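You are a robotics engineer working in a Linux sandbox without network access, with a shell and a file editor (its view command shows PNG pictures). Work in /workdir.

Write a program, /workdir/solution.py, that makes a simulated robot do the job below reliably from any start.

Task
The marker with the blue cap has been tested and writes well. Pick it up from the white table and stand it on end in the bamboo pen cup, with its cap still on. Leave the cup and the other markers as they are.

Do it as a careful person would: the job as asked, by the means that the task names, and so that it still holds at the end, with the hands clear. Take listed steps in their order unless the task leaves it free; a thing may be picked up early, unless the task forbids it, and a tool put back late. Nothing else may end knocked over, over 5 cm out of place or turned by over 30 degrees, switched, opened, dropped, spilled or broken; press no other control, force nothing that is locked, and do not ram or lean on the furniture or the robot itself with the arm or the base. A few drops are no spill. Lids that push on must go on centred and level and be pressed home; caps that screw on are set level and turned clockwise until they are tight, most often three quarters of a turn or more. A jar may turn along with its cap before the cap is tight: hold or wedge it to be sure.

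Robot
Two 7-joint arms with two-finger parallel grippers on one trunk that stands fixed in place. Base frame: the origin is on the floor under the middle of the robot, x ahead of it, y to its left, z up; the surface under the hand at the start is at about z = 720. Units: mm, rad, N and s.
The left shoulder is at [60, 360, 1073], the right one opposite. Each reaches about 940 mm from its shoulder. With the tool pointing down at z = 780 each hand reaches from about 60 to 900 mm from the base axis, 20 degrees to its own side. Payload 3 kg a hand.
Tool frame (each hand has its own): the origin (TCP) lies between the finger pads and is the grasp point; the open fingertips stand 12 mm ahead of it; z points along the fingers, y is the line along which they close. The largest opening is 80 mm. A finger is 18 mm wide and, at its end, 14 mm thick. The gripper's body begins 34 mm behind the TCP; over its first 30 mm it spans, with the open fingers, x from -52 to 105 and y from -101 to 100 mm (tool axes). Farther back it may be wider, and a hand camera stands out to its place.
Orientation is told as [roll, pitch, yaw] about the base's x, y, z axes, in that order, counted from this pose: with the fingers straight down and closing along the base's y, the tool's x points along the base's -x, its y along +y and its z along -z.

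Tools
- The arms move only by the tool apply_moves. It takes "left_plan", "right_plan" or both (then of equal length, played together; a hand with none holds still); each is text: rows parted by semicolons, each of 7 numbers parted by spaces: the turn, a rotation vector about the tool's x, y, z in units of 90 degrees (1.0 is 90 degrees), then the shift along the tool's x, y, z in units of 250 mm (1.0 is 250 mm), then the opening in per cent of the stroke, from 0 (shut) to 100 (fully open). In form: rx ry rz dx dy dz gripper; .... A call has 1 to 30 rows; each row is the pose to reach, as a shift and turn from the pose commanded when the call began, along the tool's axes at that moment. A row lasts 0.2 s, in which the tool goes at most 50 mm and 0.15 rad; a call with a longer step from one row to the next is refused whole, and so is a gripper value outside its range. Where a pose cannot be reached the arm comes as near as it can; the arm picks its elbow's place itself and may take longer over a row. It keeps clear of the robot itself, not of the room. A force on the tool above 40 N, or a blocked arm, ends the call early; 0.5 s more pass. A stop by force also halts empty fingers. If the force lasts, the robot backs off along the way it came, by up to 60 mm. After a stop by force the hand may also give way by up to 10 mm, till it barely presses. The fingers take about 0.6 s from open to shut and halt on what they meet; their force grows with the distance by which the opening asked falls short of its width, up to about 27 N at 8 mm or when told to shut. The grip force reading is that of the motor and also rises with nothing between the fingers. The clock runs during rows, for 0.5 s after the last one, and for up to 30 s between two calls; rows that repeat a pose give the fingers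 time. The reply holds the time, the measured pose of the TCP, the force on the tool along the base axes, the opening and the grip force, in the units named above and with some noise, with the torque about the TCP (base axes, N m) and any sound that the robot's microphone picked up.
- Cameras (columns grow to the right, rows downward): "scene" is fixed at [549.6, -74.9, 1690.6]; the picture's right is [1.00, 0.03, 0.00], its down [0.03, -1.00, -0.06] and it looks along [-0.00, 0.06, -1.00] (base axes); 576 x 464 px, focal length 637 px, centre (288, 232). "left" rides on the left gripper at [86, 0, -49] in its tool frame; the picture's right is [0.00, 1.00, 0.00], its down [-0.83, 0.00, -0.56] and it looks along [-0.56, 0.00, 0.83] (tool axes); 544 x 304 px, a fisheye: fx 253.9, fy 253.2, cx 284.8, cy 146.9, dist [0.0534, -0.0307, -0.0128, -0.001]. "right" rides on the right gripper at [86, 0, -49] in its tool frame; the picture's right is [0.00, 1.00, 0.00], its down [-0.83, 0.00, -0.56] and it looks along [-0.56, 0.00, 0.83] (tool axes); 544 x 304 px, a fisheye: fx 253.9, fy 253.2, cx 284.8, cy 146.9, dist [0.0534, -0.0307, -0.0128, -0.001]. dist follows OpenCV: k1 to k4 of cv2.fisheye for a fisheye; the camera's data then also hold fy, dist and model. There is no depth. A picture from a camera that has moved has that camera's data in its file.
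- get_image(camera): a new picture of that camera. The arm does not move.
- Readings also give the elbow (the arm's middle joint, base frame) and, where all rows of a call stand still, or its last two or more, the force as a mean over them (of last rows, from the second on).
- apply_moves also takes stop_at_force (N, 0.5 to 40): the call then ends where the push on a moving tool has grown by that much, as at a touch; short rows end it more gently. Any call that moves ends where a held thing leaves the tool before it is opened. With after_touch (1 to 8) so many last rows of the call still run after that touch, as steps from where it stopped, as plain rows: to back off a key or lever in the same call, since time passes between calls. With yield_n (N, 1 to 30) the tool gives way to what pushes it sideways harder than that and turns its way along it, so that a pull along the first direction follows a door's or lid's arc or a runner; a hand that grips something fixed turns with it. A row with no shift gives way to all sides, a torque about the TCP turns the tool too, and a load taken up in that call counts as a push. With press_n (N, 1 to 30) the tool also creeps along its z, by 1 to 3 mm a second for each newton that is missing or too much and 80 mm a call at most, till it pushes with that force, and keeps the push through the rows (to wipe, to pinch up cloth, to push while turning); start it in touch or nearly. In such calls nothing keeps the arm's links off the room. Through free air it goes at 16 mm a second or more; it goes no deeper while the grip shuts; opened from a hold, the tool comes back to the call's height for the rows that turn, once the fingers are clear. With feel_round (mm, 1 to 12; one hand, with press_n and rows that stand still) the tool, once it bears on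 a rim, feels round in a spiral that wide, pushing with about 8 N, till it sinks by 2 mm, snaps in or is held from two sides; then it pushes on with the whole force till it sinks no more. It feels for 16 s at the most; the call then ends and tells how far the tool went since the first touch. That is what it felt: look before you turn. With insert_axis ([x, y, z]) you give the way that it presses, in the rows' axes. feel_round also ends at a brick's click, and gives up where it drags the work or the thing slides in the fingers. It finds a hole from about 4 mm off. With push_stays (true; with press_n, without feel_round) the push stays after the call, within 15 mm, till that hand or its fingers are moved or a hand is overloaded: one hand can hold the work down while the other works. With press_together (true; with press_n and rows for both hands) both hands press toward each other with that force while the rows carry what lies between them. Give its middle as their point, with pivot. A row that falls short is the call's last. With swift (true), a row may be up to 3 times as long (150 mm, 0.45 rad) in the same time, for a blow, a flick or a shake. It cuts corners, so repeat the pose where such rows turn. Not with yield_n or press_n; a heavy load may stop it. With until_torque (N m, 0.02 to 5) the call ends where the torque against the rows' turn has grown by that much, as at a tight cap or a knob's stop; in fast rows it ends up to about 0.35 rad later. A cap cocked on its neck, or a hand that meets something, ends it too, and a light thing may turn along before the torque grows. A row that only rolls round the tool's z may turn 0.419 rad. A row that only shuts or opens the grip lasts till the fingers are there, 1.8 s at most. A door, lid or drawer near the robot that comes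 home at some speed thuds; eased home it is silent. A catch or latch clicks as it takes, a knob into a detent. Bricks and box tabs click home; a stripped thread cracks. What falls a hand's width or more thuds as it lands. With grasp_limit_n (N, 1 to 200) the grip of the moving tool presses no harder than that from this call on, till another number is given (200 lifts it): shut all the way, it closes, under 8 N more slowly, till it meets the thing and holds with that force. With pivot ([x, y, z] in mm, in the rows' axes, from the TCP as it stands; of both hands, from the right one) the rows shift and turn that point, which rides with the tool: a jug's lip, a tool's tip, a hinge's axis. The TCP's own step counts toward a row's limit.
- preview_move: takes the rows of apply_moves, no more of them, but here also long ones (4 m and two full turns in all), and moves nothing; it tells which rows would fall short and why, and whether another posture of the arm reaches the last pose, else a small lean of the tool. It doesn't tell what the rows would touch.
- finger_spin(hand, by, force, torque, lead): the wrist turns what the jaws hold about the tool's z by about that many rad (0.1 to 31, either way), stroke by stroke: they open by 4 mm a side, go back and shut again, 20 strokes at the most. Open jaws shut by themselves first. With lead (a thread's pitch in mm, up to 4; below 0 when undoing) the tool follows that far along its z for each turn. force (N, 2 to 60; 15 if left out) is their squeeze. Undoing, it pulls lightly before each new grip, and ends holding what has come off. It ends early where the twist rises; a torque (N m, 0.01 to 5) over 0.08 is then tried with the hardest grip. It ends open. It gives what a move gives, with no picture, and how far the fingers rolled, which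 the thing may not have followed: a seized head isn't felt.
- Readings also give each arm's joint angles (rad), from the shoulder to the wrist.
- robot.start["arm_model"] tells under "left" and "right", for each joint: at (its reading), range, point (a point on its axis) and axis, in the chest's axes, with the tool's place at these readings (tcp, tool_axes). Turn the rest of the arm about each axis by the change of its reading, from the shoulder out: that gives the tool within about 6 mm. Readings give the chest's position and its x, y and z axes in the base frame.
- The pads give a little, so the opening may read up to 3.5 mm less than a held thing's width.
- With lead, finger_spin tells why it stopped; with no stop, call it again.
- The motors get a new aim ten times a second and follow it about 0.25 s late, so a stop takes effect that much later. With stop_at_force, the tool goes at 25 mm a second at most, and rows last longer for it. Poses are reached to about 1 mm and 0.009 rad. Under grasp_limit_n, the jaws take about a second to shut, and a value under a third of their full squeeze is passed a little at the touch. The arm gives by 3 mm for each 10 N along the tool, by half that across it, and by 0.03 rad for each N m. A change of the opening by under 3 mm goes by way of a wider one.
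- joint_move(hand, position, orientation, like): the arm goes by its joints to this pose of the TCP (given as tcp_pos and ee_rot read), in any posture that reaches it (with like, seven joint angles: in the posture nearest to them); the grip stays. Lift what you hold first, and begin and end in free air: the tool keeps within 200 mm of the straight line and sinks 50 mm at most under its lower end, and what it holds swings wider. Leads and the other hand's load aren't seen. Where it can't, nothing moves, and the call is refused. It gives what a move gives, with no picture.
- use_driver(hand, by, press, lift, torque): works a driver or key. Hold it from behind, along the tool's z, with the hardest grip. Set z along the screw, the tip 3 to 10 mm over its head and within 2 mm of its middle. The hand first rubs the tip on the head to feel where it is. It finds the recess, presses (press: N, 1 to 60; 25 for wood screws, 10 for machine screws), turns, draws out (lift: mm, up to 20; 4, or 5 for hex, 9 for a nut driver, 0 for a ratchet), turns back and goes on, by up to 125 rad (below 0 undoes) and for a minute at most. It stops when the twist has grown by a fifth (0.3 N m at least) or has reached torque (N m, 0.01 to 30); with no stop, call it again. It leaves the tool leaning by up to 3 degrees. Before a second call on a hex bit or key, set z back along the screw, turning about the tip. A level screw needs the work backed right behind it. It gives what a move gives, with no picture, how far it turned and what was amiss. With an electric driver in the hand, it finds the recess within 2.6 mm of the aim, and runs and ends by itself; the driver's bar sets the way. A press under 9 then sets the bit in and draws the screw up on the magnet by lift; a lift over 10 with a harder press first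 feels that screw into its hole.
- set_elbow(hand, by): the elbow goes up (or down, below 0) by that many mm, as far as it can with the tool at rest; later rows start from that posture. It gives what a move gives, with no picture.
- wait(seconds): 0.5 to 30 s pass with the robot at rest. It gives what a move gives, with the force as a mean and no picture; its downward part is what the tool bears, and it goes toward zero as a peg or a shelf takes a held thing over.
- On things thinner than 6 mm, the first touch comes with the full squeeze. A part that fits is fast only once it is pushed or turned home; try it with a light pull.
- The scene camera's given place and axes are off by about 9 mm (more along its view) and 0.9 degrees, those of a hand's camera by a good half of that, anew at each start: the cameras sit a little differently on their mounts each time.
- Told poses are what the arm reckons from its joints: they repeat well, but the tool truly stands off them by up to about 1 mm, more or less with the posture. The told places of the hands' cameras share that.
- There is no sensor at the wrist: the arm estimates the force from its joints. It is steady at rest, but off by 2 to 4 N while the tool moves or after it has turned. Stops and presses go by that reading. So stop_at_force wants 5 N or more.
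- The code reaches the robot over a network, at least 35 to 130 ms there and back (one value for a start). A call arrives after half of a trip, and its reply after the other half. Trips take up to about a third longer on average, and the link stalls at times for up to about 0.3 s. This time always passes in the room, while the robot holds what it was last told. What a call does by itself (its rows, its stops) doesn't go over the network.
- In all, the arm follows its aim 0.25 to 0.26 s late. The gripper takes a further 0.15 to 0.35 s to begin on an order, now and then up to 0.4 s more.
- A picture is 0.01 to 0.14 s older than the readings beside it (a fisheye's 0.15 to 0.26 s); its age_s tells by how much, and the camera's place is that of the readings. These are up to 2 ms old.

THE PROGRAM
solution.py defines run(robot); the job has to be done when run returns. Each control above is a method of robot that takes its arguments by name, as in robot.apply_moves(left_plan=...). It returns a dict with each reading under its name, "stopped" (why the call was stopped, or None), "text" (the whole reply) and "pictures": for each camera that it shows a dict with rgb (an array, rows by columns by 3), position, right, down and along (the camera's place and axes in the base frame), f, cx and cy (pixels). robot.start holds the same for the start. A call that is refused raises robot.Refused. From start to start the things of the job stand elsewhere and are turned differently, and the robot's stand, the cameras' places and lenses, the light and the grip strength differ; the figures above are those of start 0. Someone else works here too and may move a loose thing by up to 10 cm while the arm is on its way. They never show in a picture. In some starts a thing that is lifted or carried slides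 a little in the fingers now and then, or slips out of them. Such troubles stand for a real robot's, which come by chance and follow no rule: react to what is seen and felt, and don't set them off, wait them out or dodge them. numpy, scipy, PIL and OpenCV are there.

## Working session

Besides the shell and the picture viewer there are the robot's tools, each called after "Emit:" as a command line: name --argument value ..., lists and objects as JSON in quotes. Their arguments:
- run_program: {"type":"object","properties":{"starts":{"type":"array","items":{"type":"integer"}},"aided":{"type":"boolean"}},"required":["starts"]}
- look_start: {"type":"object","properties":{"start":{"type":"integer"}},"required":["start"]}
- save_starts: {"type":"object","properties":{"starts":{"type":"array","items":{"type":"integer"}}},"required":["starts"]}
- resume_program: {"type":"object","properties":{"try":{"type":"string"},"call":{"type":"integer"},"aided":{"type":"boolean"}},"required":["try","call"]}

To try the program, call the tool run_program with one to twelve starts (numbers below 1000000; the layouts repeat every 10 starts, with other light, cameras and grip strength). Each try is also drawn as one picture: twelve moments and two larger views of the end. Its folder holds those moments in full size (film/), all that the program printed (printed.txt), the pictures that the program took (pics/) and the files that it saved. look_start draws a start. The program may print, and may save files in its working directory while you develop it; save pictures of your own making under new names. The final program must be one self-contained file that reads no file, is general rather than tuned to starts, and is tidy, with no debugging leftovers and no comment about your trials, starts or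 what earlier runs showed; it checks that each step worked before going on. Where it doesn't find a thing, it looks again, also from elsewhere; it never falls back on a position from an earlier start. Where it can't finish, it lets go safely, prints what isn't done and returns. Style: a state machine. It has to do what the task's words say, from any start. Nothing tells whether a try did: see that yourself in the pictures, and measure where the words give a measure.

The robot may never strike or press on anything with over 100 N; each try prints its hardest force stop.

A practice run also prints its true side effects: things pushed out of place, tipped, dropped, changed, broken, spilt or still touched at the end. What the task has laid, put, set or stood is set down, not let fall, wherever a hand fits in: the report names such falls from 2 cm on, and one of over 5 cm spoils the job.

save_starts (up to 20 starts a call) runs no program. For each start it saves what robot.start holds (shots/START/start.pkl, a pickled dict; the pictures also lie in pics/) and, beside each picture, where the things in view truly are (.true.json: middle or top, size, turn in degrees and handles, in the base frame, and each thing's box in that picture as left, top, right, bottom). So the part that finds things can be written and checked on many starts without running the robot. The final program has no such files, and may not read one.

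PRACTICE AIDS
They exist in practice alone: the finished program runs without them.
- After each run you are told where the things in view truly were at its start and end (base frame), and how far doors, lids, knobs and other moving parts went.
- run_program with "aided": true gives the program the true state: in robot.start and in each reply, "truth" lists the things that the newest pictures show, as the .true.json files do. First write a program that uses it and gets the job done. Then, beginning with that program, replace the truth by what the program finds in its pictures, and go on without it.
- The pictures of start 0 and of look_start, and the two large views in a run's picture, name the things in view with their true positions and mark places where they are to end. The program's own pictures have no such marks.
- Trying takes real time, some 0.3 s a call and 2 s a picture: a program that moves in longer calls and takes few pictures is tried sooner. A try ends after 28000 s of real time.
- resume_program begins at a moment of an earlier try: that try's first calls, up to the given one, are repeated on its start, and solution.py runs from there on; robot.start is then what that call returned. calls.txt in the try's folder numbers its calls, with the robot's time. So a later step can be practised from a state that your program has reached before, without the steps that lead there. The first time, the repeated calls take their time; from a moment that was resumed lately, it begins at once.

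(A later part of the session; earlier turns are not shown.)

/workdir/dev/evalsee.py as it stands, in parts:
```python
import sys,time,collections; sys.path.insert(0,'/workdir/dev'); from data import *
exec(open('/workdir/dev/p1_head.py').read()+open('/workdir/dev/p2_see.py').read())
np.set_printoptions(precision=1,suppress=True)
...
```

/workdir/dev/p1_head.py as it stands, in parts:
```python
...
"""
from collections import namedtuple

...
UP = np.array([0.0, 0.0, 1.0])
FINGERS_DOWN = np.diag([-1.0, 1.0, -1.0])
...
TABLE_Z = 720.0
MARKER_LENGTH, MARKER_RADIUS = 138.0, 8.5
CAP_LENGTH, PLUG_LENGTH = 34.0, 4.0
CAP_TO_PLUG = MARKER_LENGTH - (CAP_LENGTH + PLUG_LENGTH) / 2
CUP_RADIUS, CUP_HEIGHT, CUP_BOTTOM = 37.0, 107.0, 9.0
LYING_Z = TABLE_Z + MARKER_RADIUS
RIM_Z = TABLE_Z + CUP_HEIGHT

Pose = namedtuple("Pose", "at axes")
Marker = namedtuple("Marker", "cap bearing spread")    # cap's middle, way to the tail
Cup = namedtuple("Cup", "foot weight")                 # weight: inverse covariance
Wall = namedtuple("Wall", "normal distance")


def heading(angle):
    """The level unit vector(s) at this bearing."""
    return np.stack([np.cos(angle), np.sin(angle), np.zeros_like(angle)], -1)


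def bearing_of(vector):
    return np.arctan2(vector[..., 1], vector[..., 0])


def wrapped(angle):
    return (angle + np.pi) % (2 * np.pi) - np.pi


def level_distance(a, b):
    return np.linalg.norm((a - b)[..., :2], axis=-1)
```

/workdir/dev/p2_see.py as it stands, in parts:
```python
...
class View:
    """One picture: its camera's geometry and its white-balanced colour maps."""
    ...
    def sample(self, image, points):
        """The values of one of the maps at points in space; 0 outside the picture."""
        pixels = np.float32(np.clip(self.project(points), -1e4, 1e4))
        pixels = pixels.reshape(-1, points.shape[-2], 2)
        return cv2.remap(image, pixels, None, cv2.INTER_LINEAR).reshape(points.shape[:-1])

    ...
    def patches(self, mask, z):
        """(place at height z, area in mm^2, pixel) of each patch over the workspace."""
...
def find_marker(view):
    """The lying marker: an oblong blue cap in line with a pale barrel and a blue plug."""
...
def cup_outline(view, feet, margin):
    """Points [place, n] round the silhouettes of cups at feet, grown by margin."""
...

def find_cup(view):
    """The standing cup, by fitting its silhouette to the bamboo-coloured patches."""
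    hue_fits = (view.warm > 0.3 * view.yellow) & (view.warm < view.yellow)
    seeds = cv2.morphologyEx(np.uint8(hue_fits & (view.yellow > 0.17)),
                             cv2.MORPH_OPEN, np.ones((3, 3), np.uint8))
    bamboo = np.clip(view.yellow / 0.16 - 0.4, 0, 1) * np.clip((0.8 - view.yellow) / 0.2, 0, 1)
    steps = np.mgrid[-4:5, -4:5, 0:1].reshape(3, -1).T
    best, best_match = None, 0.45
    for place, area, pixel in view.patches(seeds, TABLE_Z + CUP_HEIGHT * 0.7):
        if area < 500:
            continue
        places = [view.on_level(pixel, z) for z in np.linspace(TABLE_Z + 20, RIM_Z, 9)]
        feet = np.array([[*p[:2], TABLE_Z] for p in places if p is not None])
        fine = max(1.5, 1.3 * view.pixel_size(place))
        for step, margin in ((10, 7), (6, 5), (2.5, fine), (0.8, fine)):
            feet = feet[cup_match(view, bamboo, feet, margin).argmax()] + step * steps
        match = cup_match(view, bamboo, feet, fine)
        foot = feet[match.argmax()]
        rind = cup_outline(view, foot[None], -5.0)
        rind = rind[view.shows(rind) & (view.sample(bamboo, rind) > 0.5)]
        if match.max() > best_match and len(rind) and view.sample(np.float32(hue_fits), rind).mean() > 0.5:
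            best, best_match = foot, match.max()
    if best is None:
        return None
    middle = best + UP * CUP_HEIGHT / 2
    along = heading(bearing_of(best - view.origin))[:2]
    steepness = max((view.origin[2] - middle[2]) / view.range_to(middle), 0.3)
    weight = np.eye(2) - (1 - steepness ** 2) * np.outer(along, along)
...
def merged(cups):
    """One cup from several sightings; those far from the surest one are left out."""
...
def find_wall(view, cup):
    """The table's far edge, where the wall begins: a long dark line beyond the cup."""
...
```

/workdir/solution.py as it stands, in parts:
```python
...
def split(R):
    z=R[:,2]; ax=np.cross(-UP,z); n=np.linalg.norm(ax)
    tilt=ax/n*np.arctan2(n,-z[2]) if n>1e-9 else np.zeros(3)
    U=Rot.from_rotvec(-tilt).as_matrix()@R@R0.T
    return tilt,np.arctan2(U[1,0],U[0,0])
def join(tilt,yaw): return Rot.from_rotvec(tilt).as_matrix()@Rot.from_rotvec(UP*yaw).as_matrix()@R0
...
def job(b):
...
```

```bash
cd /workdir; python3 - <<'E'
s=open('dev/p2_see.py').read()
s=s.replace('''def find_cup(view):
    """The standing cup, by fitting its silhouette to the bamboo-coloured patches."""''','''def find_cup(view, near=None):
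    """The standing cup, by fitting its silhouette to the bamboo-coloured patches."""''')
s=s.replace('''        rind = cup_outline(view, foot[None], -5.0)
''','''        if foot[0] < 330 or (near is not None and level_distance(foot, near) > 160):
            continue
        rind = cup_outline(view, foot[None], -5.0)
''')
s+='''def find_tip(view, backdrop, pose, hold):
    """How the held marker sits, from the blue at its free end, seen from the side."""
    slants = np.radians(np.arange(-45, 100, 0.75))[:, None, None, None]
    lengths = hold.length + np.arange(-20.0, 25.0)
    x_axis, _, z_axis = pose.axes.T
    along = np.sin(slants) * x_axis + np.cos(slants) * z_axis
    across = np.cos(slants) * x_axis - np.sin(slants) * z_axis
    fresh = view.blue - np.maximum(cv2.dilate(backdrop.blue, np.ones((3, 3))) - 0.05, 0)
    fresh = np.maximum(fresh, 0) * np.clip(view.light + 2.0, 0, 1)

    def look(further, aside):
        return view.sample(fresh, pose.at + pose.axes @ hold.root
                           + along * (lengths + further)[:, None, None]
                           + across * np.reshape(aside, (-1, 1))).mean(2)

    middle = np.arange(-6.0, 7, 2)
    around = [look(0, middle + 20), look(0, middle - 20)]
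    around += [look(further, middle) for further in (7, 10, 13, 16, 22)]
    contrast = look(0, middle) - np.maximum.reduce(around)
    expected = 1 + np.exp(-((slants[..., 0, 0] - hold.slant) / 0.25) ** 2)
    i, j = np.unravel_index((contrast * expected).argmax(), contrast.shape)
    if contrast[i, j] < 0.025:
        return None
    return Hold(hold.root, slants[i].item(), lengths[j] + PLUG_LENGTH / 2)


def shows_marker_in(view, cup):
    """Whether a blue end of the marker stands out above the cup's mouth."""
    spots = np.mgrid[-40:41:4, -40:41:4, 10:41:3].reshape(3, -1).T
    spots = spots[np.hypot(spots[:, 0], spots[:, 1]) <= 40]
    return view.sample(view.blue, cup.foot + UP * CUP_HEIGHT + spots).max() > 0.15


def shows_cap_at(view, point):
    spots = np.mgrid[-6:7:3, -6:7:3, -6:7:3].reshape(3, -1).T
    return (view.sample(view.blue, point + spots) > 0.15).mean() > 0.4


'''
open('dev/p2_see.py','w').write(s)
h=open('dev/p1_head.py').read()
h=h.replace('37.0, 107.0, 9.0','36.5, 107.0, 9.0')
h=h.replace('''Wall = namedtuple("Wall", "normal distance")
''','''Wall = namedtuple("Wall", "normal distance")
Grip = namedtuple("Grip", "by_cap lean")
Hold = namedtuple("Hold", "root slant length")         # the held marker, in tool axes
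''')
h=h.replace('''
Pose = namedtuple''','''
# The grip, and the stations on the way.
GRIP_FROM_END = 19.0
OPEN_TO_GRASP, OPEN_TO_RELEASE, SHUT = 46.0, 30.0, 0.0
STROKE = 80.0
HIGH_LOOK, LOW_LOOK = 140.0, 60.0          # over the grasp
HOVER_Z = RIM_Z + 30                       # of the marker's lower end
CARRY_Z = HOVER_Z + MARKER_LENGTH - GRIP_FROM_END
TOUCH_FORCE = 6.0

Pose = namedtuple''',1)
open('dev/p1_head.py','w').write(h)
E
cat > dev/p3_move.py <<'E'
# ---------------------------------------------------------------- poses and ways

def turn(vector):
    return Rotation.from_rotvec(vector).as_matrix()


def leaning(bearing, lean, camera_on_top=False):
    """Tool axes with the fingers raised by lean from straight down toward a bearing."""
    axes = Rotation.from_euler("ZY", [bearing, -lean]).as_matrix() @ FINGERS_DOWN
    return axes @ turn(UP * np.pi) if camera_on_top else axes


def shifted(pose, offset):
    return Pose(pose.at + offset, pose.axes)


def at_height(pose, z):
    return shifted(pose, UP * (z - pose.at[2]))


def steps_between(start, goal, step, angle=0.13):
    rotation = Rotation.from_matrix(goal.axes @ start.axes.T).as_rotvec()
    shift = goal.at - start.at
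    count = int(np.ceil(max(np.linalg.norm(shift) / step, np.linalg.norm(rotation) / angle, 1)))
    return [Pose(start.at + shift * k / count, turn(rotation * k / count) @ start.axes)
            for k in range(1, count + 1)]


def routes(start, goal):
    """Ways from pose to pose: the wrist may roll round either way, the shorter first."""
    def tilt_and_yaw(axes):
        hinge = np.cross(-UP, axes[:, 2])
        tilt = hinge / (np.linalg.norm(hinge) + 1e-12) * np.arccos(np.clip(-axes[2, 2], -1, 1))
        return tilt, bearing_of((turn(-tilt) @ axes @ FINGERS_DOWN)[:, 0])

    (tilt, yaw), (last_tilt, last_yaw) = tilt_and_yaw(start.axes), tilt_and_yaw(goal.axes)
    short = wrapped(last_yaw - yaw)
    rolls = [short] if abs(short) < 0.8 else [short, short - np.sign(short) * 2 * np.pi]
    shares = np.linspace(0, 1, 9)[1:]
    for delay in (1, 2, 0.5):
        for roll in rolls:
            yield [Pose(start.at + (goal.at - start.at) * share,
                        turn(tilt + (last_tilt - tilt) * share ** delay)
                        @ turn(UP * (yaw + roll * share)) @ FINGERS_DOWN) for share in shares]


def grasp_pose(marker, grip):
    """Fingers across one end of the lying marker, pointing along it, just over the table."""
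    end, bearing = marker.cap - heading(marker.bearing) * CAP_LENGTH / 2, marker.bearing
    if not grip.by_cap:
        end, bearing = end + heading(bearing) * MARKER_LENGTH, bearing + np.pi
    fingertip_drop = 12 * np.cos(grip.lean) + 9 * np.sin(grip.lean)
    pose = Pose(end + heading(bearing) * GRIP_FROM_END, leaning(bearing, grip.lean, True))
    return at_height(pose, TABLE_Z + fingertip_drop + 1.5)


def fresh_hold(grasp, grip):
    return Hold(grasp.axes.T @ UP * (LYING_Z - grasp.at[2]), np.pi / 2 - grip.lean,
                MARKER_LENGTH - GRIP_FROM_END)


def tip_in_tool(hold):
    return hold.root + hold.length * np.array([np.sin(hold.slant), 0, np.cos(hold.slant)])


Stations = namedtuple("Stations", "stage gate hover mouth bottom away")


def stations(cup, hold, facing, side):
    """The poses by which the upright marker goes into the cup, and the hand's way out."""
    axes = leaning(facing, hold.slant)
    hover = Pose(cup.foot + UP * (HOVER_Z - TABLE_Z) - axes @ tip_in_tool(hold), axes)
    back, aside = -heading(facing), heading(facing + side * np.pi / 2)
    bottom = shifted(hover, UP * (TABLE_Z + CUP_BOTTOM - HOVER_Z))
    return Stations(
        stage=Pose(hover.at + 130 * back + 65 * aside, leaning(facing, hold.slant - 0.2)),
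        gate=shifted(hover, 80 * back), hover=hover,
        mouth=shifted(hover, UP * (RIM_Z - 30 - HOVER_Z)), bottom=bottom,
        away=shifted(bottom, -130 * axes[:, 2]))


def box_points(xs, ys, zs):
    ticks = [np.linspace(low, high, 2 + int((high - low) / 22)) for low, high in (xs, ys, zs)]
    return np.stack(np.meshgrid(*ticks), -1).reshape(-1, 3)


HAND_SHAPE = np.vstack([
    box_points((-9, 9), (-37, 37), (-34, 12)),          # fingers
    box_points((-30, 30), (-101, 101), (-100, -34)),    # body
    box_points((-52, 105), (-20, 20), (-90, -34)),      # camera and its counterpart
    box_points((-55, 55), (-55, 55), (-250, -100))])    # wrist


def is_clear(poses, cup, wall):
    """Whether the hand keeps off the cup and the wall at all these poses."""
    points = np.vstack([pose.at + HAND_SHAPE @ pose.axes.T for pose in poses])
    at_cup = (level_distance(points, cup.foot) < CUP_RADIUS + 10) & (points[:, 2] < RIM_Z + 3)
    return not at_cup.any() and (points @ wall.normal).max() < wall.distance - 12


class Arm:
    """One arm; side is 1 for the left and -1 for the right."""

    def __init__(self, robot, readings, name, side):
        self.robot, self.readings, self.name, self.side = robot, readings, name, side
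        self.home_joints = list(self.read("joint angles"))
        self.asked_opening = STROKE

    def read(self, quantity):
        return self.readings[f"{self.name}_{quantity}"]

    @property
    def pose(self):
        axes = Rotation.from_euler("xyz", self.read("ee_rot")).as_matrix() @ FINGERS_DOWN
        return Pose(np.array(self.read("tcp_pos"), float), axes)

    def plan_for(self, poses):
        start, rows = self.pose, []
        for pose in poses:
            rotation = Rotation.from_matrix(start.axes.T @ pose.axes).as_rotvec() / (np.pi / 2)
            shift = start.axes.T @ (pose.at - start.at) / 250
            numbers = [*rotation, *shift, 100 * self.asked_opening / STROKE]
            rows.append(" ".join(f"{number:.5f}" for number in numbers))
        return {f"{self.name}_plan": ";".join(rows)}

    def reaches(self, poses):
        try:
            return "every row is in reach" in self.robot.preview_move(**self.plan_for(poses))["text"]
        except self.robot.Refused:
            return False

    def go(self, poses, step=40.0, **options):
        """Move through the poses; False if the arm was stopped or fell short."""
        rows = [self.pose]
        for pose in poses:
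            rows += steps_between(rows[-1], pose, step)
        for first in range(1, len(rows), 30):
            part = rows[first:first + 30]
            self.readings.update(self.robot.apply_moves(**self.plan_for(part), **options))
            if self.readings["stopped"] or np.linalg.norm(self.pose.at - part[-1].at) > 6:
                return False
        return True

    def swing_to(self, pose, like):
        """Go to a pose by the joints, in the posture nearest to like."""
        angles = Rotation.from_matrix(pose.axes @ FINGERS_DOWN).as_euler("xyz")
        try:
            self.readings.update(self.robot.joint_move(
                hand=self.name, position=pose.at.tolist(), orientation=angles.tolist(), like=like))
        except self.robot.Refused:
            return False
        return np.linalg.norm(self.pose.at - pose.at) < 10

    def feel_toward(self, goal, step):
        """Creep to the goal; True if a touch ends it. A touch must repeat to count."""
        for _ in range(4):
            before = self.pose.at
            if self.go([goal], step, stop_at_force=TOUCH_FORCE):
                return False
            if np.linalg.norm(self.pose.at - before) < 3 or np.linalg.norm(self.pose.at - goal.at) < 14:
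                break
        return bool(self.readings["stopped"])

    def set_fingers(self, opening):
        self.asked_opening = opening
        self.go([self.pose] * 2)

    def holds_marker(self):
        return self.asked_opening == SHUT and 10 < self.read("opening") < 21


E
cat > dev/p4_job.py <<'E'
# ---------------------------------------------------------------- the job

class Job:
    """The state machine. Each state is a method that returns the next state, or None."""

    GRIPS = [Grip(by_cap, np.radians(lean)) for lean in (33, 20) for by_cap in (True, False)]
    FACINGS = np.radians([25, 35, 15, 45, 0, -15, 60])      # across the body
    PARKING = (440.0, 330.0)
    LOOKOUTS = [(420.0, 60.0), (640.0, 120.0), (600.0, 480.0), (300.0, 200.0)]
    VISITS = {"park": 9, "plan": 16, "approach": 24, "carry": 12, "stage": 16, "align": 40}

    def __init__(self, robot):
        self.robot = robot
        self.readings = dict(robot.start)
        self.arms = [Arm(robot, self.readings, "left", 1), Arm(robot, self.readings, "right", -1)]
        self.worker = self.watcher = None
        self.marker = self.cup = self.wall = None
        self.grip = self.hold = self.facing = None
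        self.picked_at = self.picked_posture = None
        self.backdrop = self.watched_foot = None
        self.failed_grips = []
        self.trouble = "the marker is not in the cup"

    def run(self):
        visits = Counter()
        state = self.park
        while state is not None:
            name = state.__name__
            visits[name] += 1
            if visits[name] > self.VISITS.get(name, 40):
                state = self.give_up
            try:
                state = state()
            except self.robot.Refused as refusal:
                state = None if name == "give_up" else self.setback(f"refused: {refusal}")

    # -- helpers

    def look(self, camera):
        return View(self.robot.get_image(camera=camera)["pictures"][camera])

    def setback(self, trouble):
        """Note what went wrong, and start again with an empty hand."""
        self.trouble = trouble
        print("Setback:", trouble)
        if self.worker is not None and self.worker.asked_opening == SHUT and self.still_held():
            return self.lay_down
        return self.park

    def still_held(self):
        self.readings.update(self.robot.wait(seconds=0.5))
        return self.worker.holds_marker()

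    def take_note(self, views):
        """Update the cup, the wall and the lying marker from these pictures."""
        cup = merged(find_cup(view) for view in views)
        self.cup = cup or self.cup
        if self.cup is not None and self.wall is None:
            walls = [wall for wall in (find_wall(view, self.cup) for view in views) if wall]
            self.wall = min(walls, key=lambda w: w.distance - w.normal @ self.cup.foot, default=None)
        markers = [marker for marker in map(find_marker, views) if marker is not None]
        self.marker = min(markers, key=lambda marker: marker.spread, default=self.marker)

    def is_clear(self, poses):
        """Where no wall was seen, nothing beyond the cup is taken to be free."""
        wall = self.wall or Wall(heading(0.0), 0.0)
        free = wall.normal @ self.cup.foot + CUP_RADIUS + 18
        return is_clear(poses, self.cup, Wall(wall.normal, max(wall.distance, free)))

    def way(self, arm, before, goal, after):
        """A route from the last of before (or from here) to goal that also allows after."""
        if self.is_clear([goal, *after]):
            for route in routes(before[-1] if before else arm.pose, goal):
                if self.is_clear(route) and arm.reaches([*before, *route, *after]):
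                    return route
        return None

    def way_to_cup(self, arm, before, hold):
        """(facing, route) for taking the held marker all the way into the cup."""
        for facing in -arm.side * self.FACINGS:
            stage, *onward = stations(self.cup, hold, facing, arm.side)
            route = self.way(arm, before, stage, onward)
            if route:
                return facing, route
        return None

    def stations(self):
        return stations(self.cup, self.hold, self.facing, self.worker.side)

    def send_home(self, arm, place=PARKING):
        """Draw the hand back, then take it fingers down to a place high over the table."""
        goal = Pose(np.array([place[0], arm.side * place[1], TABLE_Z + 360]), FINGERS_DOWN)
        pose = arm.pose
        if pose.at[2] < CARRY_Z + 40:
            back = shifted(pose, -60 * pose.axes[:, 2])
            ways = [[back, at_height(back, max(z, back.at[2]))] for z in (CARRY_Z + 50, CARRY_Z - 50)]
            arm.go(next(filter(arm.reaches, ways), [back]))
        arm.asked_opening = STROKE
        turned = np.abs(np.subtract(arm.read("joint angles"), arm.home_joints))[[2, 4, 6]].max() > 1.2
        if not (turned and arm.swing_to(goal, arm.home_joints)):
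            arm.go(next(filter(arm.reaches, routes(arm.pose, goal)), [arm.pose]))

    def post_watcher(self):
        """Bring the free hand's camera level with the cup, to see it from the side."""
        arm = self.watcher
        for bearing, distance, lean in ((65, 215, 40), (55, 240, 35), (45, 270, 30), (65, 330, 30)):
            bearing = -arm.side * np.radians(bearing)
            place = self.cup.foot - heading(bearing) * distance + [-25, 0, 215]
            route = self.way(arm, [], Pose(place, leaning(bearing, np.radians(lean))), [])
            if route and arm.go(route):
                return True
        return False

    def cup_drift(self, view):
        """How far the cup has moved since the watcher first saw it; None if it is hidden."""
        cup = find_cup(view, self.watched_foot)
        return None if cup is None else level_distance(cup.foot, self.watched_foot)

    # -- states

    def park(self):
        """Open the hands and take them up and to the sides, where they hide nothing."""
        if self.worker is not None:
            self.worker.set_fingers(max(OPEN_TO_RELEASE, self.worker.asked_opening))
        for arm in sorted(self.arms, key=lambda arm: arm is self.worker):
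            self.send_home(arm)
        return self.survey

    def survey(self):
        """Find the marker and the cup, if need be from other places as well."""
        self.marker = self.cup = None
        views = [self.look(camera) for camera in ("scene", "left", "right")]
        self.take_note(views)
        if self.marker is None and self.cup is not None:
            if sum(shows_marker_in(view, self.cup) for view in views) == len(views):
                return self.finish
        for place, arm in product(self.LOOKOUTS, self.arms):
            if self.marker is not None and self.cup is not None:
                break
            self.send_home(arm, place)
            self.take_note([self.look(arm.name)])
            self.send_home(arm)
        if self.marker is None or self.cup is None:
            self.trouble = f"the {'cup' if self.marker else 'blue marker'} was not found"
            return self.give_up
        return self.plan

    def plan(self):
        """Choose the hand and the grip with which the whole job is in reach, and set off."""
        middle = self.marker.cap[1] + self.cup.foot[1]
        arms = sorted(self.arms, key=lambda arm: -arm.side * middle)
        failed = [grip for grip, cap in self.failed_grips if level_distance(cap, self.marker.cap) < 25]
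        for grip, arm in product(sorted(self.GRIPS, key=failed.count), arms):
            grasp = grasp_pose(self.marker, grip)
            pick = [grasp, at_height(grasp, CARRY_Z)]
            route = self.way(arm, [], shifted(grasp, UP * HIGH_LOOK), pick)
            if route and self.way_to_cup(arm, route + pick, fresh_hold(grasp, grip)):
                self.grip, self.worker = grip, arm
                self.watcher = next(other for other in self.arms if other is not arm)
                arm.asked_opening = OPEN_TO_GRASP
                return self.approach if arm.go(route) else self.setback("the way to the marker is blocked")
        self.trouble = "no way was found from the marker to the cup"
        return self.give_up

    def approach(self):
        """Close in on the marker, looking before each step."""
        arm = self.worker
        marker = find_marker(self.look(arm.name))
        if marker is None:
            return self.setback("the marker is not where it was seen")
        self.marker = marker
        grasp = grasp_pose(marker, self.grip)
        offset = level_distance(grasp.at, arm.pose.at)
        twist = Rotation.from_matrix(grasp.axes @ arm.pose.axes.T).magnitude()
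        if offset < 6 and twist < 0.08 and arm.pose.at[2] < grasp.at[2] + LOW_LOOK + 10:
            return self.grasp
        way = [at_height(grasp, arm.pose.at[2]), shifted(grasp, UP * LOW_LOOK)]
        if offset > 40 or twist > 0.3 or not (self.is_clear([*way, grasp]) and arm.reaches([*way, grasp])):
            return self.setback("the marker has been moved")
        if not arm.go(way[:1]) or arm.feel_toward(way[1], 5.0):
            self.failed_grips.append((self.grip, marker.cap))
            return self.setback("something is in the hand's way")
        return self.approach

    def grasp(self):
        """Feel for the table, shut the fingers, and make sure that they have the marker."""
        arm = self.worker
        grasp = grasp_pose(self.marker, self.grip)
        self.failed_grips.append((self.grip, self.marker.cap))
        if not arm.feel_toward(shifted(grasp, UP * 5), 5.0):
            arm.feel_toward(shifted(grasp, -UP * 8), 1.5)
        if arm.pose.at[2] > grasp.at[2] + 4:
            arm.go([shifted(arm.pose, UP * LOW_LOOK)])
            return self.setback("the hand came down on something")
        arm.go([shifted(arm.pose, UP * 1.5)])
        self.hold = fresh_hold(grasp, self.grip)
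        self.picked_at = arm.pose
        arm.set_fingers(SHUT)
        root = arm.pose.at + arm.pose.axes @ self.hold.root
        if not arm.holds_marker() or (self.grip.by_cap and not shows_cap_at(self.look(arm.name), root)):
            arm.set_fingers(OPEN_TO_GRASP)
            arm.go([shifted(arm.pose, UP * LOW_LOOK)])
            return self.setback("the fingers missed the marker")
        self.failed_grips.pop()
        return self.lift

    def lift(self):
        arm = self.worker
        lifted = arm.go([at_height(arm.pose, CARRY_Z)], 25.0)
        self.picked_posture = list(arm.read("joint angles"))
        if not (lifted and arm.holds_marker()):
            return self.setback("the marker did not come up in the fingers")
        return self.carry

    def carry(self):
        """Swing the marker upright and bring it before the cup, above the rim."""
        arm = self.worker
        views = [self.look(camera) for camera in ("scene", self.watcher.name)]
        self.cup = merged(find_cup(view, self.cup.foot) for view in views) or self.cup
        way = self.way_to_cup(arm, [], self.hold)
        if way is None:
            return self.setback("the cup is out of this hand's reach")
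        self.facing, route = way
        if not (arm.go(route) and arm.holds_marker()):
            return self.setback("the marker did not arrive at the cup")
        return self.stage

    def stage(self):
        """Measure the cup with both hands' cameras, then go on to the gate."""
        arm, expected = self.worker, self.cup.foot
        self.cup = find_cup(self.look(arm.name), expected) or self.cup
        if not self.post_watcher():
            return self.setback("the other hand cannot get a view of the cup")
        own = find_cup(self.look(arm.name), expected)
        self.backdrop = self.look(self.watcher.name)
        watched = find_cup(self.backdrop, expected)
        if watched is None:
            return self.setback("the cup is not where it was seen")
        self.cup, self.watched_foot = merged([own, watched]), watched.foot
        _, gate, *onward = self.stations()
        if level_distance(self.cup.foot, expected) > 35 or not arm.reaches([gate, *onward]):
            return self.follow_cup
        if not (arm.go([gate]) and arm.holds_marker()):
            return self.setback("the marker did not arrive at the cup")
        return self.align

    def follow_cup(self):
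        """The cup has been moved: make room, and carry the marker to its new place."""
        print("The cup has been moved.")
        self.send_home(self.watcher)
        return self.carry

    def align(self):
        """Bring the marker's lower end over the middle of the cup, as the watcher sees them."""
        arm = self.worker
        view = self.look(self.watcher.name)
        if not self.still_held():
            return self.setback("the marker slipped out of the fingers")
        drift = self.cup_drift(view)
        if drift is None or drift > 6:
            return self.follow_cup
        seen = find_tip(view, self.backdrop, arm.pose, self.hold)
        if seen is not None:
            if abs(seen.slant - self.hold.slant) > 0.1:
                self.hold = seen
            else:
                root = self.hold.root + tip_in_tool(seen) - tip_in_tool(self.hold)
                self.hold = self.hold._replace(root=root)
        _, _, hover, mouth, bottom, away = self.stations()
        if np.linalg.norm(hover.at - arm.pose.at) < 5 and np.abs(hover.axes - arm.pose.axes).max() < 0.05:
            return self.insert
        onward = [hover, mouth, bottom, away]
        if not (self.is_clear([hover, mouth, shifted(bottom, UP * 15)]) and arm.reaches(onward)):
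            return self.setback("the marker has shifted too far in the fingers")
        if not (arm.go([hover], 20.0) and arm.holds_marker()):
            return self.setback("the marker did not arrive over the cup")
        return self.align

    def insert(self):
        """Lower the marker until it feels the cup's bottom, with a look on the way."""
        arm = self.worker
        _, _, hover, mouth, bottom, _ = self.stations()
        snagged = arm.feel_toward(mouth, 5.0)
        drift = self.cup_drift(self.look(self.watcher.name))
        if not snagged and drift is not None and drift < 10 and arm.holds_marker():
            lowest = at_height(bottom, max(bottom.at[2] - 20, RIM_Z + 4))
            if not arm.feel_toward(shifted(bottom, UP * 20), 5.0):
                arm.feel_toward(lowest, 2.0)
            if arm.pose.at[2] < bottom.at[2] + 22:
                return self.release
        if not self.still_held():
            return self.setback("the marker slipped out of the fingers")
        print("The marker did not go in freely.")
        arm.go([at_height(arm.pose, hover.at[2])], 15.0)
        return self.align

    def release(self):
        arm = self.worker
        arm.set_fingers(OPEN_TO_RELEASE)
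        arm.go([shifted(arm.pose, -40 * arm.pose.axes[:, 2])], 8.0)
        arm.go([shifted(arm.pose, -90 * arm.pose.axes[:, 2])], 20.0)
        return self.verify

    def verify(self):
        """Both hands' cameras must show the cup upright with the marker standing out of it."""
        for arm in self.arms:
            view = self.look(arm.name)
            cup = find_cup(view, self.cup.foot)
            if cup is None or not shows_marker_in(view, cup):
                return self.setback("the marker is not seen standing in the cup")
        return self.finish

    def lay_down(self):
        """Put the marker back where it was taken from, to take it afresh."""
        arm = self.worker
        self.send_home(self.watcher)
        above = at_height(self.picked_at, CARRY_Z)
        route = self.way(arm, [], above, [self.picked_at])
        if not (route and arm.go(route)):
            arm.swing_to(above, self.picked_posture)
        down = at_height(arm.pose, self.picked_at.at[2])
        arm.go([shifted(down, UP * 130)])
        arm.feel_toward(down, 5.0)
        arm.set_fingers(OPEN_TO_GRASP)
        arm.go([shifted(arm.pose, UP * HIGH_LOOK)])
        return self.park

    def finish(self):
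        print("The blue marker stands in the pen cup.")

    def give_up(self):
        if self.worker is not None and self.worker.holds_marker():
            self.lay_down()
        print("Not done: the blue marker does not stand in the pen cup;", self.trouble)


def run(robot):
    Job(robot).run()
E
sed -i 's/^from collections import namedtuple/from collections import Counter, namedtuple\nfrom itertools import product/' dev/p1_head.py
cat > dev/wrap.py <<'E'


# ======== development wrapper (not part of the final program)
import pickle as _pk, sys as _sys
class _Rec:
    def __init__(s, robot, hook=None):
        s._r=robot; s.start=robot.start; s.Refused=robot.Refused; s.log=[]; s.state='init'; s.hook=hook; s.job=None
        s.notes=open('notes.txt','w',buffering=1); s.last=robot.start
    def __getattr__(s, name):
        f=getattr(s._r,name)
        def call(**kw):
            try: r=f(**kw)
            except s.Refused as e:
                print('   ',name,'REFUSED',e,file=s.notes); raise
            if name=='get_image':
                c=kw['camera']; j=s.job
                s.log.append(dict(tag=s.state,cam=c,pic=r['pictures'][c],truth=r.get('truth'),read={k:v for k,v in s.last.items() if k not in('pictures','truth','arm_model')},
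                                  work=j.worker and j.worker.name,hold=j.hold and tuple(j.hold)))
                print('    picture',c,len(s.log)-1,file=s.notes)
            elif name=='preview_move':
                print('    preview',list(kw)[0],r['text'][:110],file=s.notes)
            else:
                s.last=r; h=kw.get('hand') or ([k[:-5] for k in kw if k.endswith('_plan')] or [s.job.worker.name])[0]
                tail=r['text'].split('chest axes')[-1].split('\n',1)[1:]
                print('   ',name,h,'t',r['time_s'],r[h+'_tcp_pos'],r[h+'_joint angles'],'F',r[h+'_ft_force'],'open',r[h+'_opening'],r[h+'_gripper_force'],(tail[0][:160].replace('\n',' | ') if tail else ''),file=s.notes)
            return r
        return call
def run(robot):
    rec=_Rec(robot); job=Job(rec); rec.job=job; np.set_printoptions(precision=2,suppress=True,linewidth=250); trail=[]
    import builtins
    globals()['print']=lambda *a,file=None,**k: (builtins.print(*a,file=rec.notes) if file else (builtins.print('>>',*a,file=rec.notes), builtins.print(*a)))
    for n in 'park survey plan approach grasp lift carry stage follow_cup align insert release verify lay_down finish give_up'.split()+EXTRA_STATES:
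        def mk(n,f):
            def g():
                rec.state=n; trail.append(n)
                print(n.upper(),'| marker',job.marker and (job.marker.cap[:2],round(float(np.degrees(job.marker.bearing)),1)),'cup',job.cup and job.cup.foot[:2],'wall',job.wall and round(job.wall.distance),
                      'grip',job.grip and (job.grip.by_cap,round(np.degrees(job.grip.lean))),'hold',job.hold and (job.hold.root,round(np.degrees(job.hold.slant),1),round(job.hold.length)),'facing',job.facing and round(np.degrees(job.facing)),file=rec.notes)
                inject(rec,job,n,trail)
                return f()
            g.__name__=n; return g
        setattr(job,n,mk(n,getattr(job,n)))
    try: job.run()
    finally:
        _pk.dump(rec.log,open('log.pkl','wb')); open('trail.txt','w').write(' '.join(trail))
EXTRA_STATES=[]
def inject(rec,job,n,trail): pass
E
cat > dev/build.sh <<'E'
#!/bin/bash
# build.sh [final | extra files...]
cd /workdir; cat dev/p1_head.py dev/p2_see.py dev/p3_move.py dev/p4_job.py > dev/clean.py
if [ "$1" = final ]; then cp dev/clean.py solution.py; else cat dev/clean.py dev/wrap.py "$@" > solution.py; fi
python3 -m py_compile solution.py && wc -l solution.py
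E
chmod +x dev/build.sh; dev/build.sh; grep -a "dict_keys" runs/003_start5/printed.txt | cut -c1-400
```

```text
864 solution.py
dict_keys(['stopped', 'text', 'taken', 'truth', 'pictures']) taken
```

Emit:
run_program --starts '[21,25,24]'

```text
start 21: the program ran to its end; ended at 56 s after 50 calls; force stops 0; side effects: none; picture: runs/007_start21/film.png
truly, at the start (base frame, mm): marker middle [534.0, 50.0, 728.0], turned -90.0 degrees; pen cup middle [716.0, 171.0, 773.0], turned -113.0 degrees; refill pot cap middle [505.0, -175.0, 772.0], turned -2.0 degrees; ruler middle [488.0, 340.0, 721.0], turned -88.0 degrees; refill pot cap middle [510.0, -255.0, 772.0], turned -16.0 degrees; ink refill pot middle [505.0, -175.0, 748.0], turned -2.0 degrees; ink refill pot middle [510.0, -255.0, 748.0], turned -16.0 degrees; refill pot cap middle [500.0, -335.0, 772.0], turned -32.0 degrees; marker cap middle [556.0, 489.0, 729.0], turned -70.0 degrees; marker middle [647.0, -217.0, 728.0], turned -30.0 degrees; marker cap middle [619.0, -265.0, 729.0], turned -30.0 degrees
truly, at the end (base frame, mm): marker middle [714.0, 170.0, 795.0], turned 57.0 degrees; pen cup middle [716.0, 171.0, 773.0], turned -113.0 degrees; marker cap middle [714.0, 170.0, 850.0], turned 57.0 degrees; paper strip middle [731.0, 326.0, 724.0], its own corners [[582.0, 372.0, 720.0], [583.0, 279.0, 738.0], [880.0, 282.0, 733.0], [879.0, 376.0, 720.0]], 100% lying open; ruler middle [488.0, 340.0, 721.0], turned -88.0 degrees; marker middle [647.0, -217.0, 728.0], turned -30.0 degrees; ink refill pot middle [510.0, -255.0, 748.0], turned -16.0 degrees; marker cap middle [619.0, -265.0, 729.0], turned -30.0 degrees; marker cap middle [556.0, 489.0, 729.0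], turned -70.0 degrees; marker middle [608.0, 508.0, 728.0], turned -70.0 degrees; marker cap middle [649.0, 550.0, 729.0], turned -90.0 degrees; marker middle [704.0, 550.0, 728.0], turned -90.0 degrees; edge clip middle [936.0, 408.0, 711.0], turned -90.0 degrees; marker cap middle [541.0, 618.0, 732.0], turned 2.0 degrees
The blue marker stands in the pen cup.

start 25: the program ran to its end; ended at 60 s after 48 calls; force stops 0; side effects: none; picture: runs/007_start25/film.png
truly, at the start (base frame, mm): marker middle [534.0, 0.0, 728.0], turned -90.0 degrees; pen cup middle [893.0, -9.0, 773.0], turned -101.0 degrees; refill pot cap middle [505.0, -225.0, 772.0], turned -2.0 degrees; refill pot cap middle [510.0, -305.0, 772.0], turned -16.0 degrees; ink refill pot middle [505.0, -225.0, 748.0], turned -2.0 degrees; marker middle [647.0, -267.0, 728.0], turned -30.0 degrees; ruler middle [488.0, 290.0, 721.0], turned -88.0 degrees; ink refill pot middle [510.0, -305.0, 748.0], turned -16.0 degrees; marker cap middle [619.0, -315.0, 729.0], turned -30.0 degrees; refill pot cap middle [500.0, -385.0, 772.0], turned -32.0 degrees; ink refill pot middle [500.0, -385.0, 748.0], turned -32.0 degrees; marker cap middle [479.0, 0.0, 729.0], turned -90.0 degrees; marker cap middle [556.0, 438.0, 729.0], turned -70.0 degrees; paper strip middle [731.0, 276.0, 724.0], its own corners [[582.0, 322.0, 720.0], [583.0, 229.0, 738.0], [880.0, 232.0, 733.0], [879.0, 326.0, 720.0]], 100% lying open; marker middle [608.0, 457.0, 728.0], turned -70.0 degrees
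truly, at the end (base frame, mm): marker middle [893.0, -10.0, 795.0], turned 118.0 degrees; pen cup middle [893.0, -9.0, 773.0], turned -101.0 degrees; marker cap middle [893.0, -10.0, 850.0], turned 118.0 degrees; paper strip middle [731.0, 276.0, 724.0], its own corners [[582.0, 322.0, 720.0], [583.0, 229.0, 738.0], [880.0, 232.0, 733.0], [879.0, 326.0, 720.0]], 100% lying open; marker middle [647.0, -267.0, 728.0], turned -30.0 degrees; edge clip middle [936.0, 358.0, 711.0], turned -90.0 degrees; refill pot cap middle [505.0, -225.0, 772.0], turned -2.0 degrees; marker cap middle [619.0, -315.0, 729.0], turned -30.0 degrees; ink refill pot middle [505.0, -225.0, 748.0], turned -2.0 degrees; ruler middle [488.0, 290.0, 721.0], turned -88.0 degrees; marker middle [704.0, 500.0, 728.0], turned -90.0 degrees; refill pot cap middle [510.0, -305.0, 772.0], turned -16.0 degrees; ink refill pot middle [510.0, -305.0, 748.0], turned -16.0 degrees
The blue marker stands in the pen cup.

start 24: the program ran to its end; ended at 59 s after 55 calls; force stops 0; side effects: none; picture: runs/007_start24/film.png
truly, at the start (base frame, mm): marker middle [534.0, 50.0, 728.0], turned -90.0 degrees; pen cup middle [822.0, -117.0, 773.0], turned -20.0 degrees; refill pot cap middle [510.0, -255.0, 772.0], turned -16.0 degrees; refill pot cap middle [505.0, -175.0, 772.0], turned -2.0 degrees; refill pot cap middle [500.0, -335.0, 772.0], turned -32.0 degrees; ink refill pot middle [510.0, -255.0, 748.0], turned -16.0 degrees; ink refill pot middle [505.0, -175.0, 748.0], turned -2.0 degrees; ruler middle [488.0, 340.0, 721.0], turned -88.0 degrees; ink refill pot middle [500.0, -335.0, 748.0], turned -32.0 degrees; marker cap middle [479.0, 50.0, 729.0], turned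 -90.0 degrees; marker cap middle [619.0, -265.0, 729.0], turned -30.0 degrees; marker middle [647.0, -217.0, 728.0], turned -30.0 degrees; paper strip middle [731.0, 326.0, 724.0], its own corners [[582.0, 372.0, 720.0], [583.0, 279.0, 738.0], [880.0, 282.0, 733.0], [879.0, 376.0, 720.0]], 100% lying open; marker cap middle [556.0, 488.0, 729.0], turned -70.0 degrees
truly, at the end (base frame, mm): marker middle [826.0, -116.0, 795.0], turned 69.0 degrees; pen cup middle [822.0, -117.0, 773.0], turned -20.0 degrees; marker cap middle [826.0, -116.0, 850.0], turned 69.0 degrees; marker cap middle [619.0, -265.0, 729.0], turned -30.0 degrees; marker middle [647.0, -217.0, 728.0], turned -30.0 degrees; refill pot cap middle [510.0, -255.0, 772.0], turned -16.0 degrees; refill pot cap middle [500.0, -335.0, 772.0], turned -32.0 degrees; refill pot cap middle [505.0, -175.0, 772.0], turned -2.0 degrees; ink refill pot middle [510.0, -255.0, 748.0], turned -16.0 degrees; ink refill pot middle [500.0, -335.0, 748.0], turned -32.0 degrees; ink refill pot middle [505.0, -175.0, 748.0], turned -2.0 degrees; paper strip middle [731.0, 326.0, 724.0], its own corners [[582.0, 372.0, 720.0], [583.0, 279.0, 738.0], [880.0, 282.0, 733.0], [879.0, 376.0, 720.0]], 100% lying open
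The blue marker stands in the pen cup.
```

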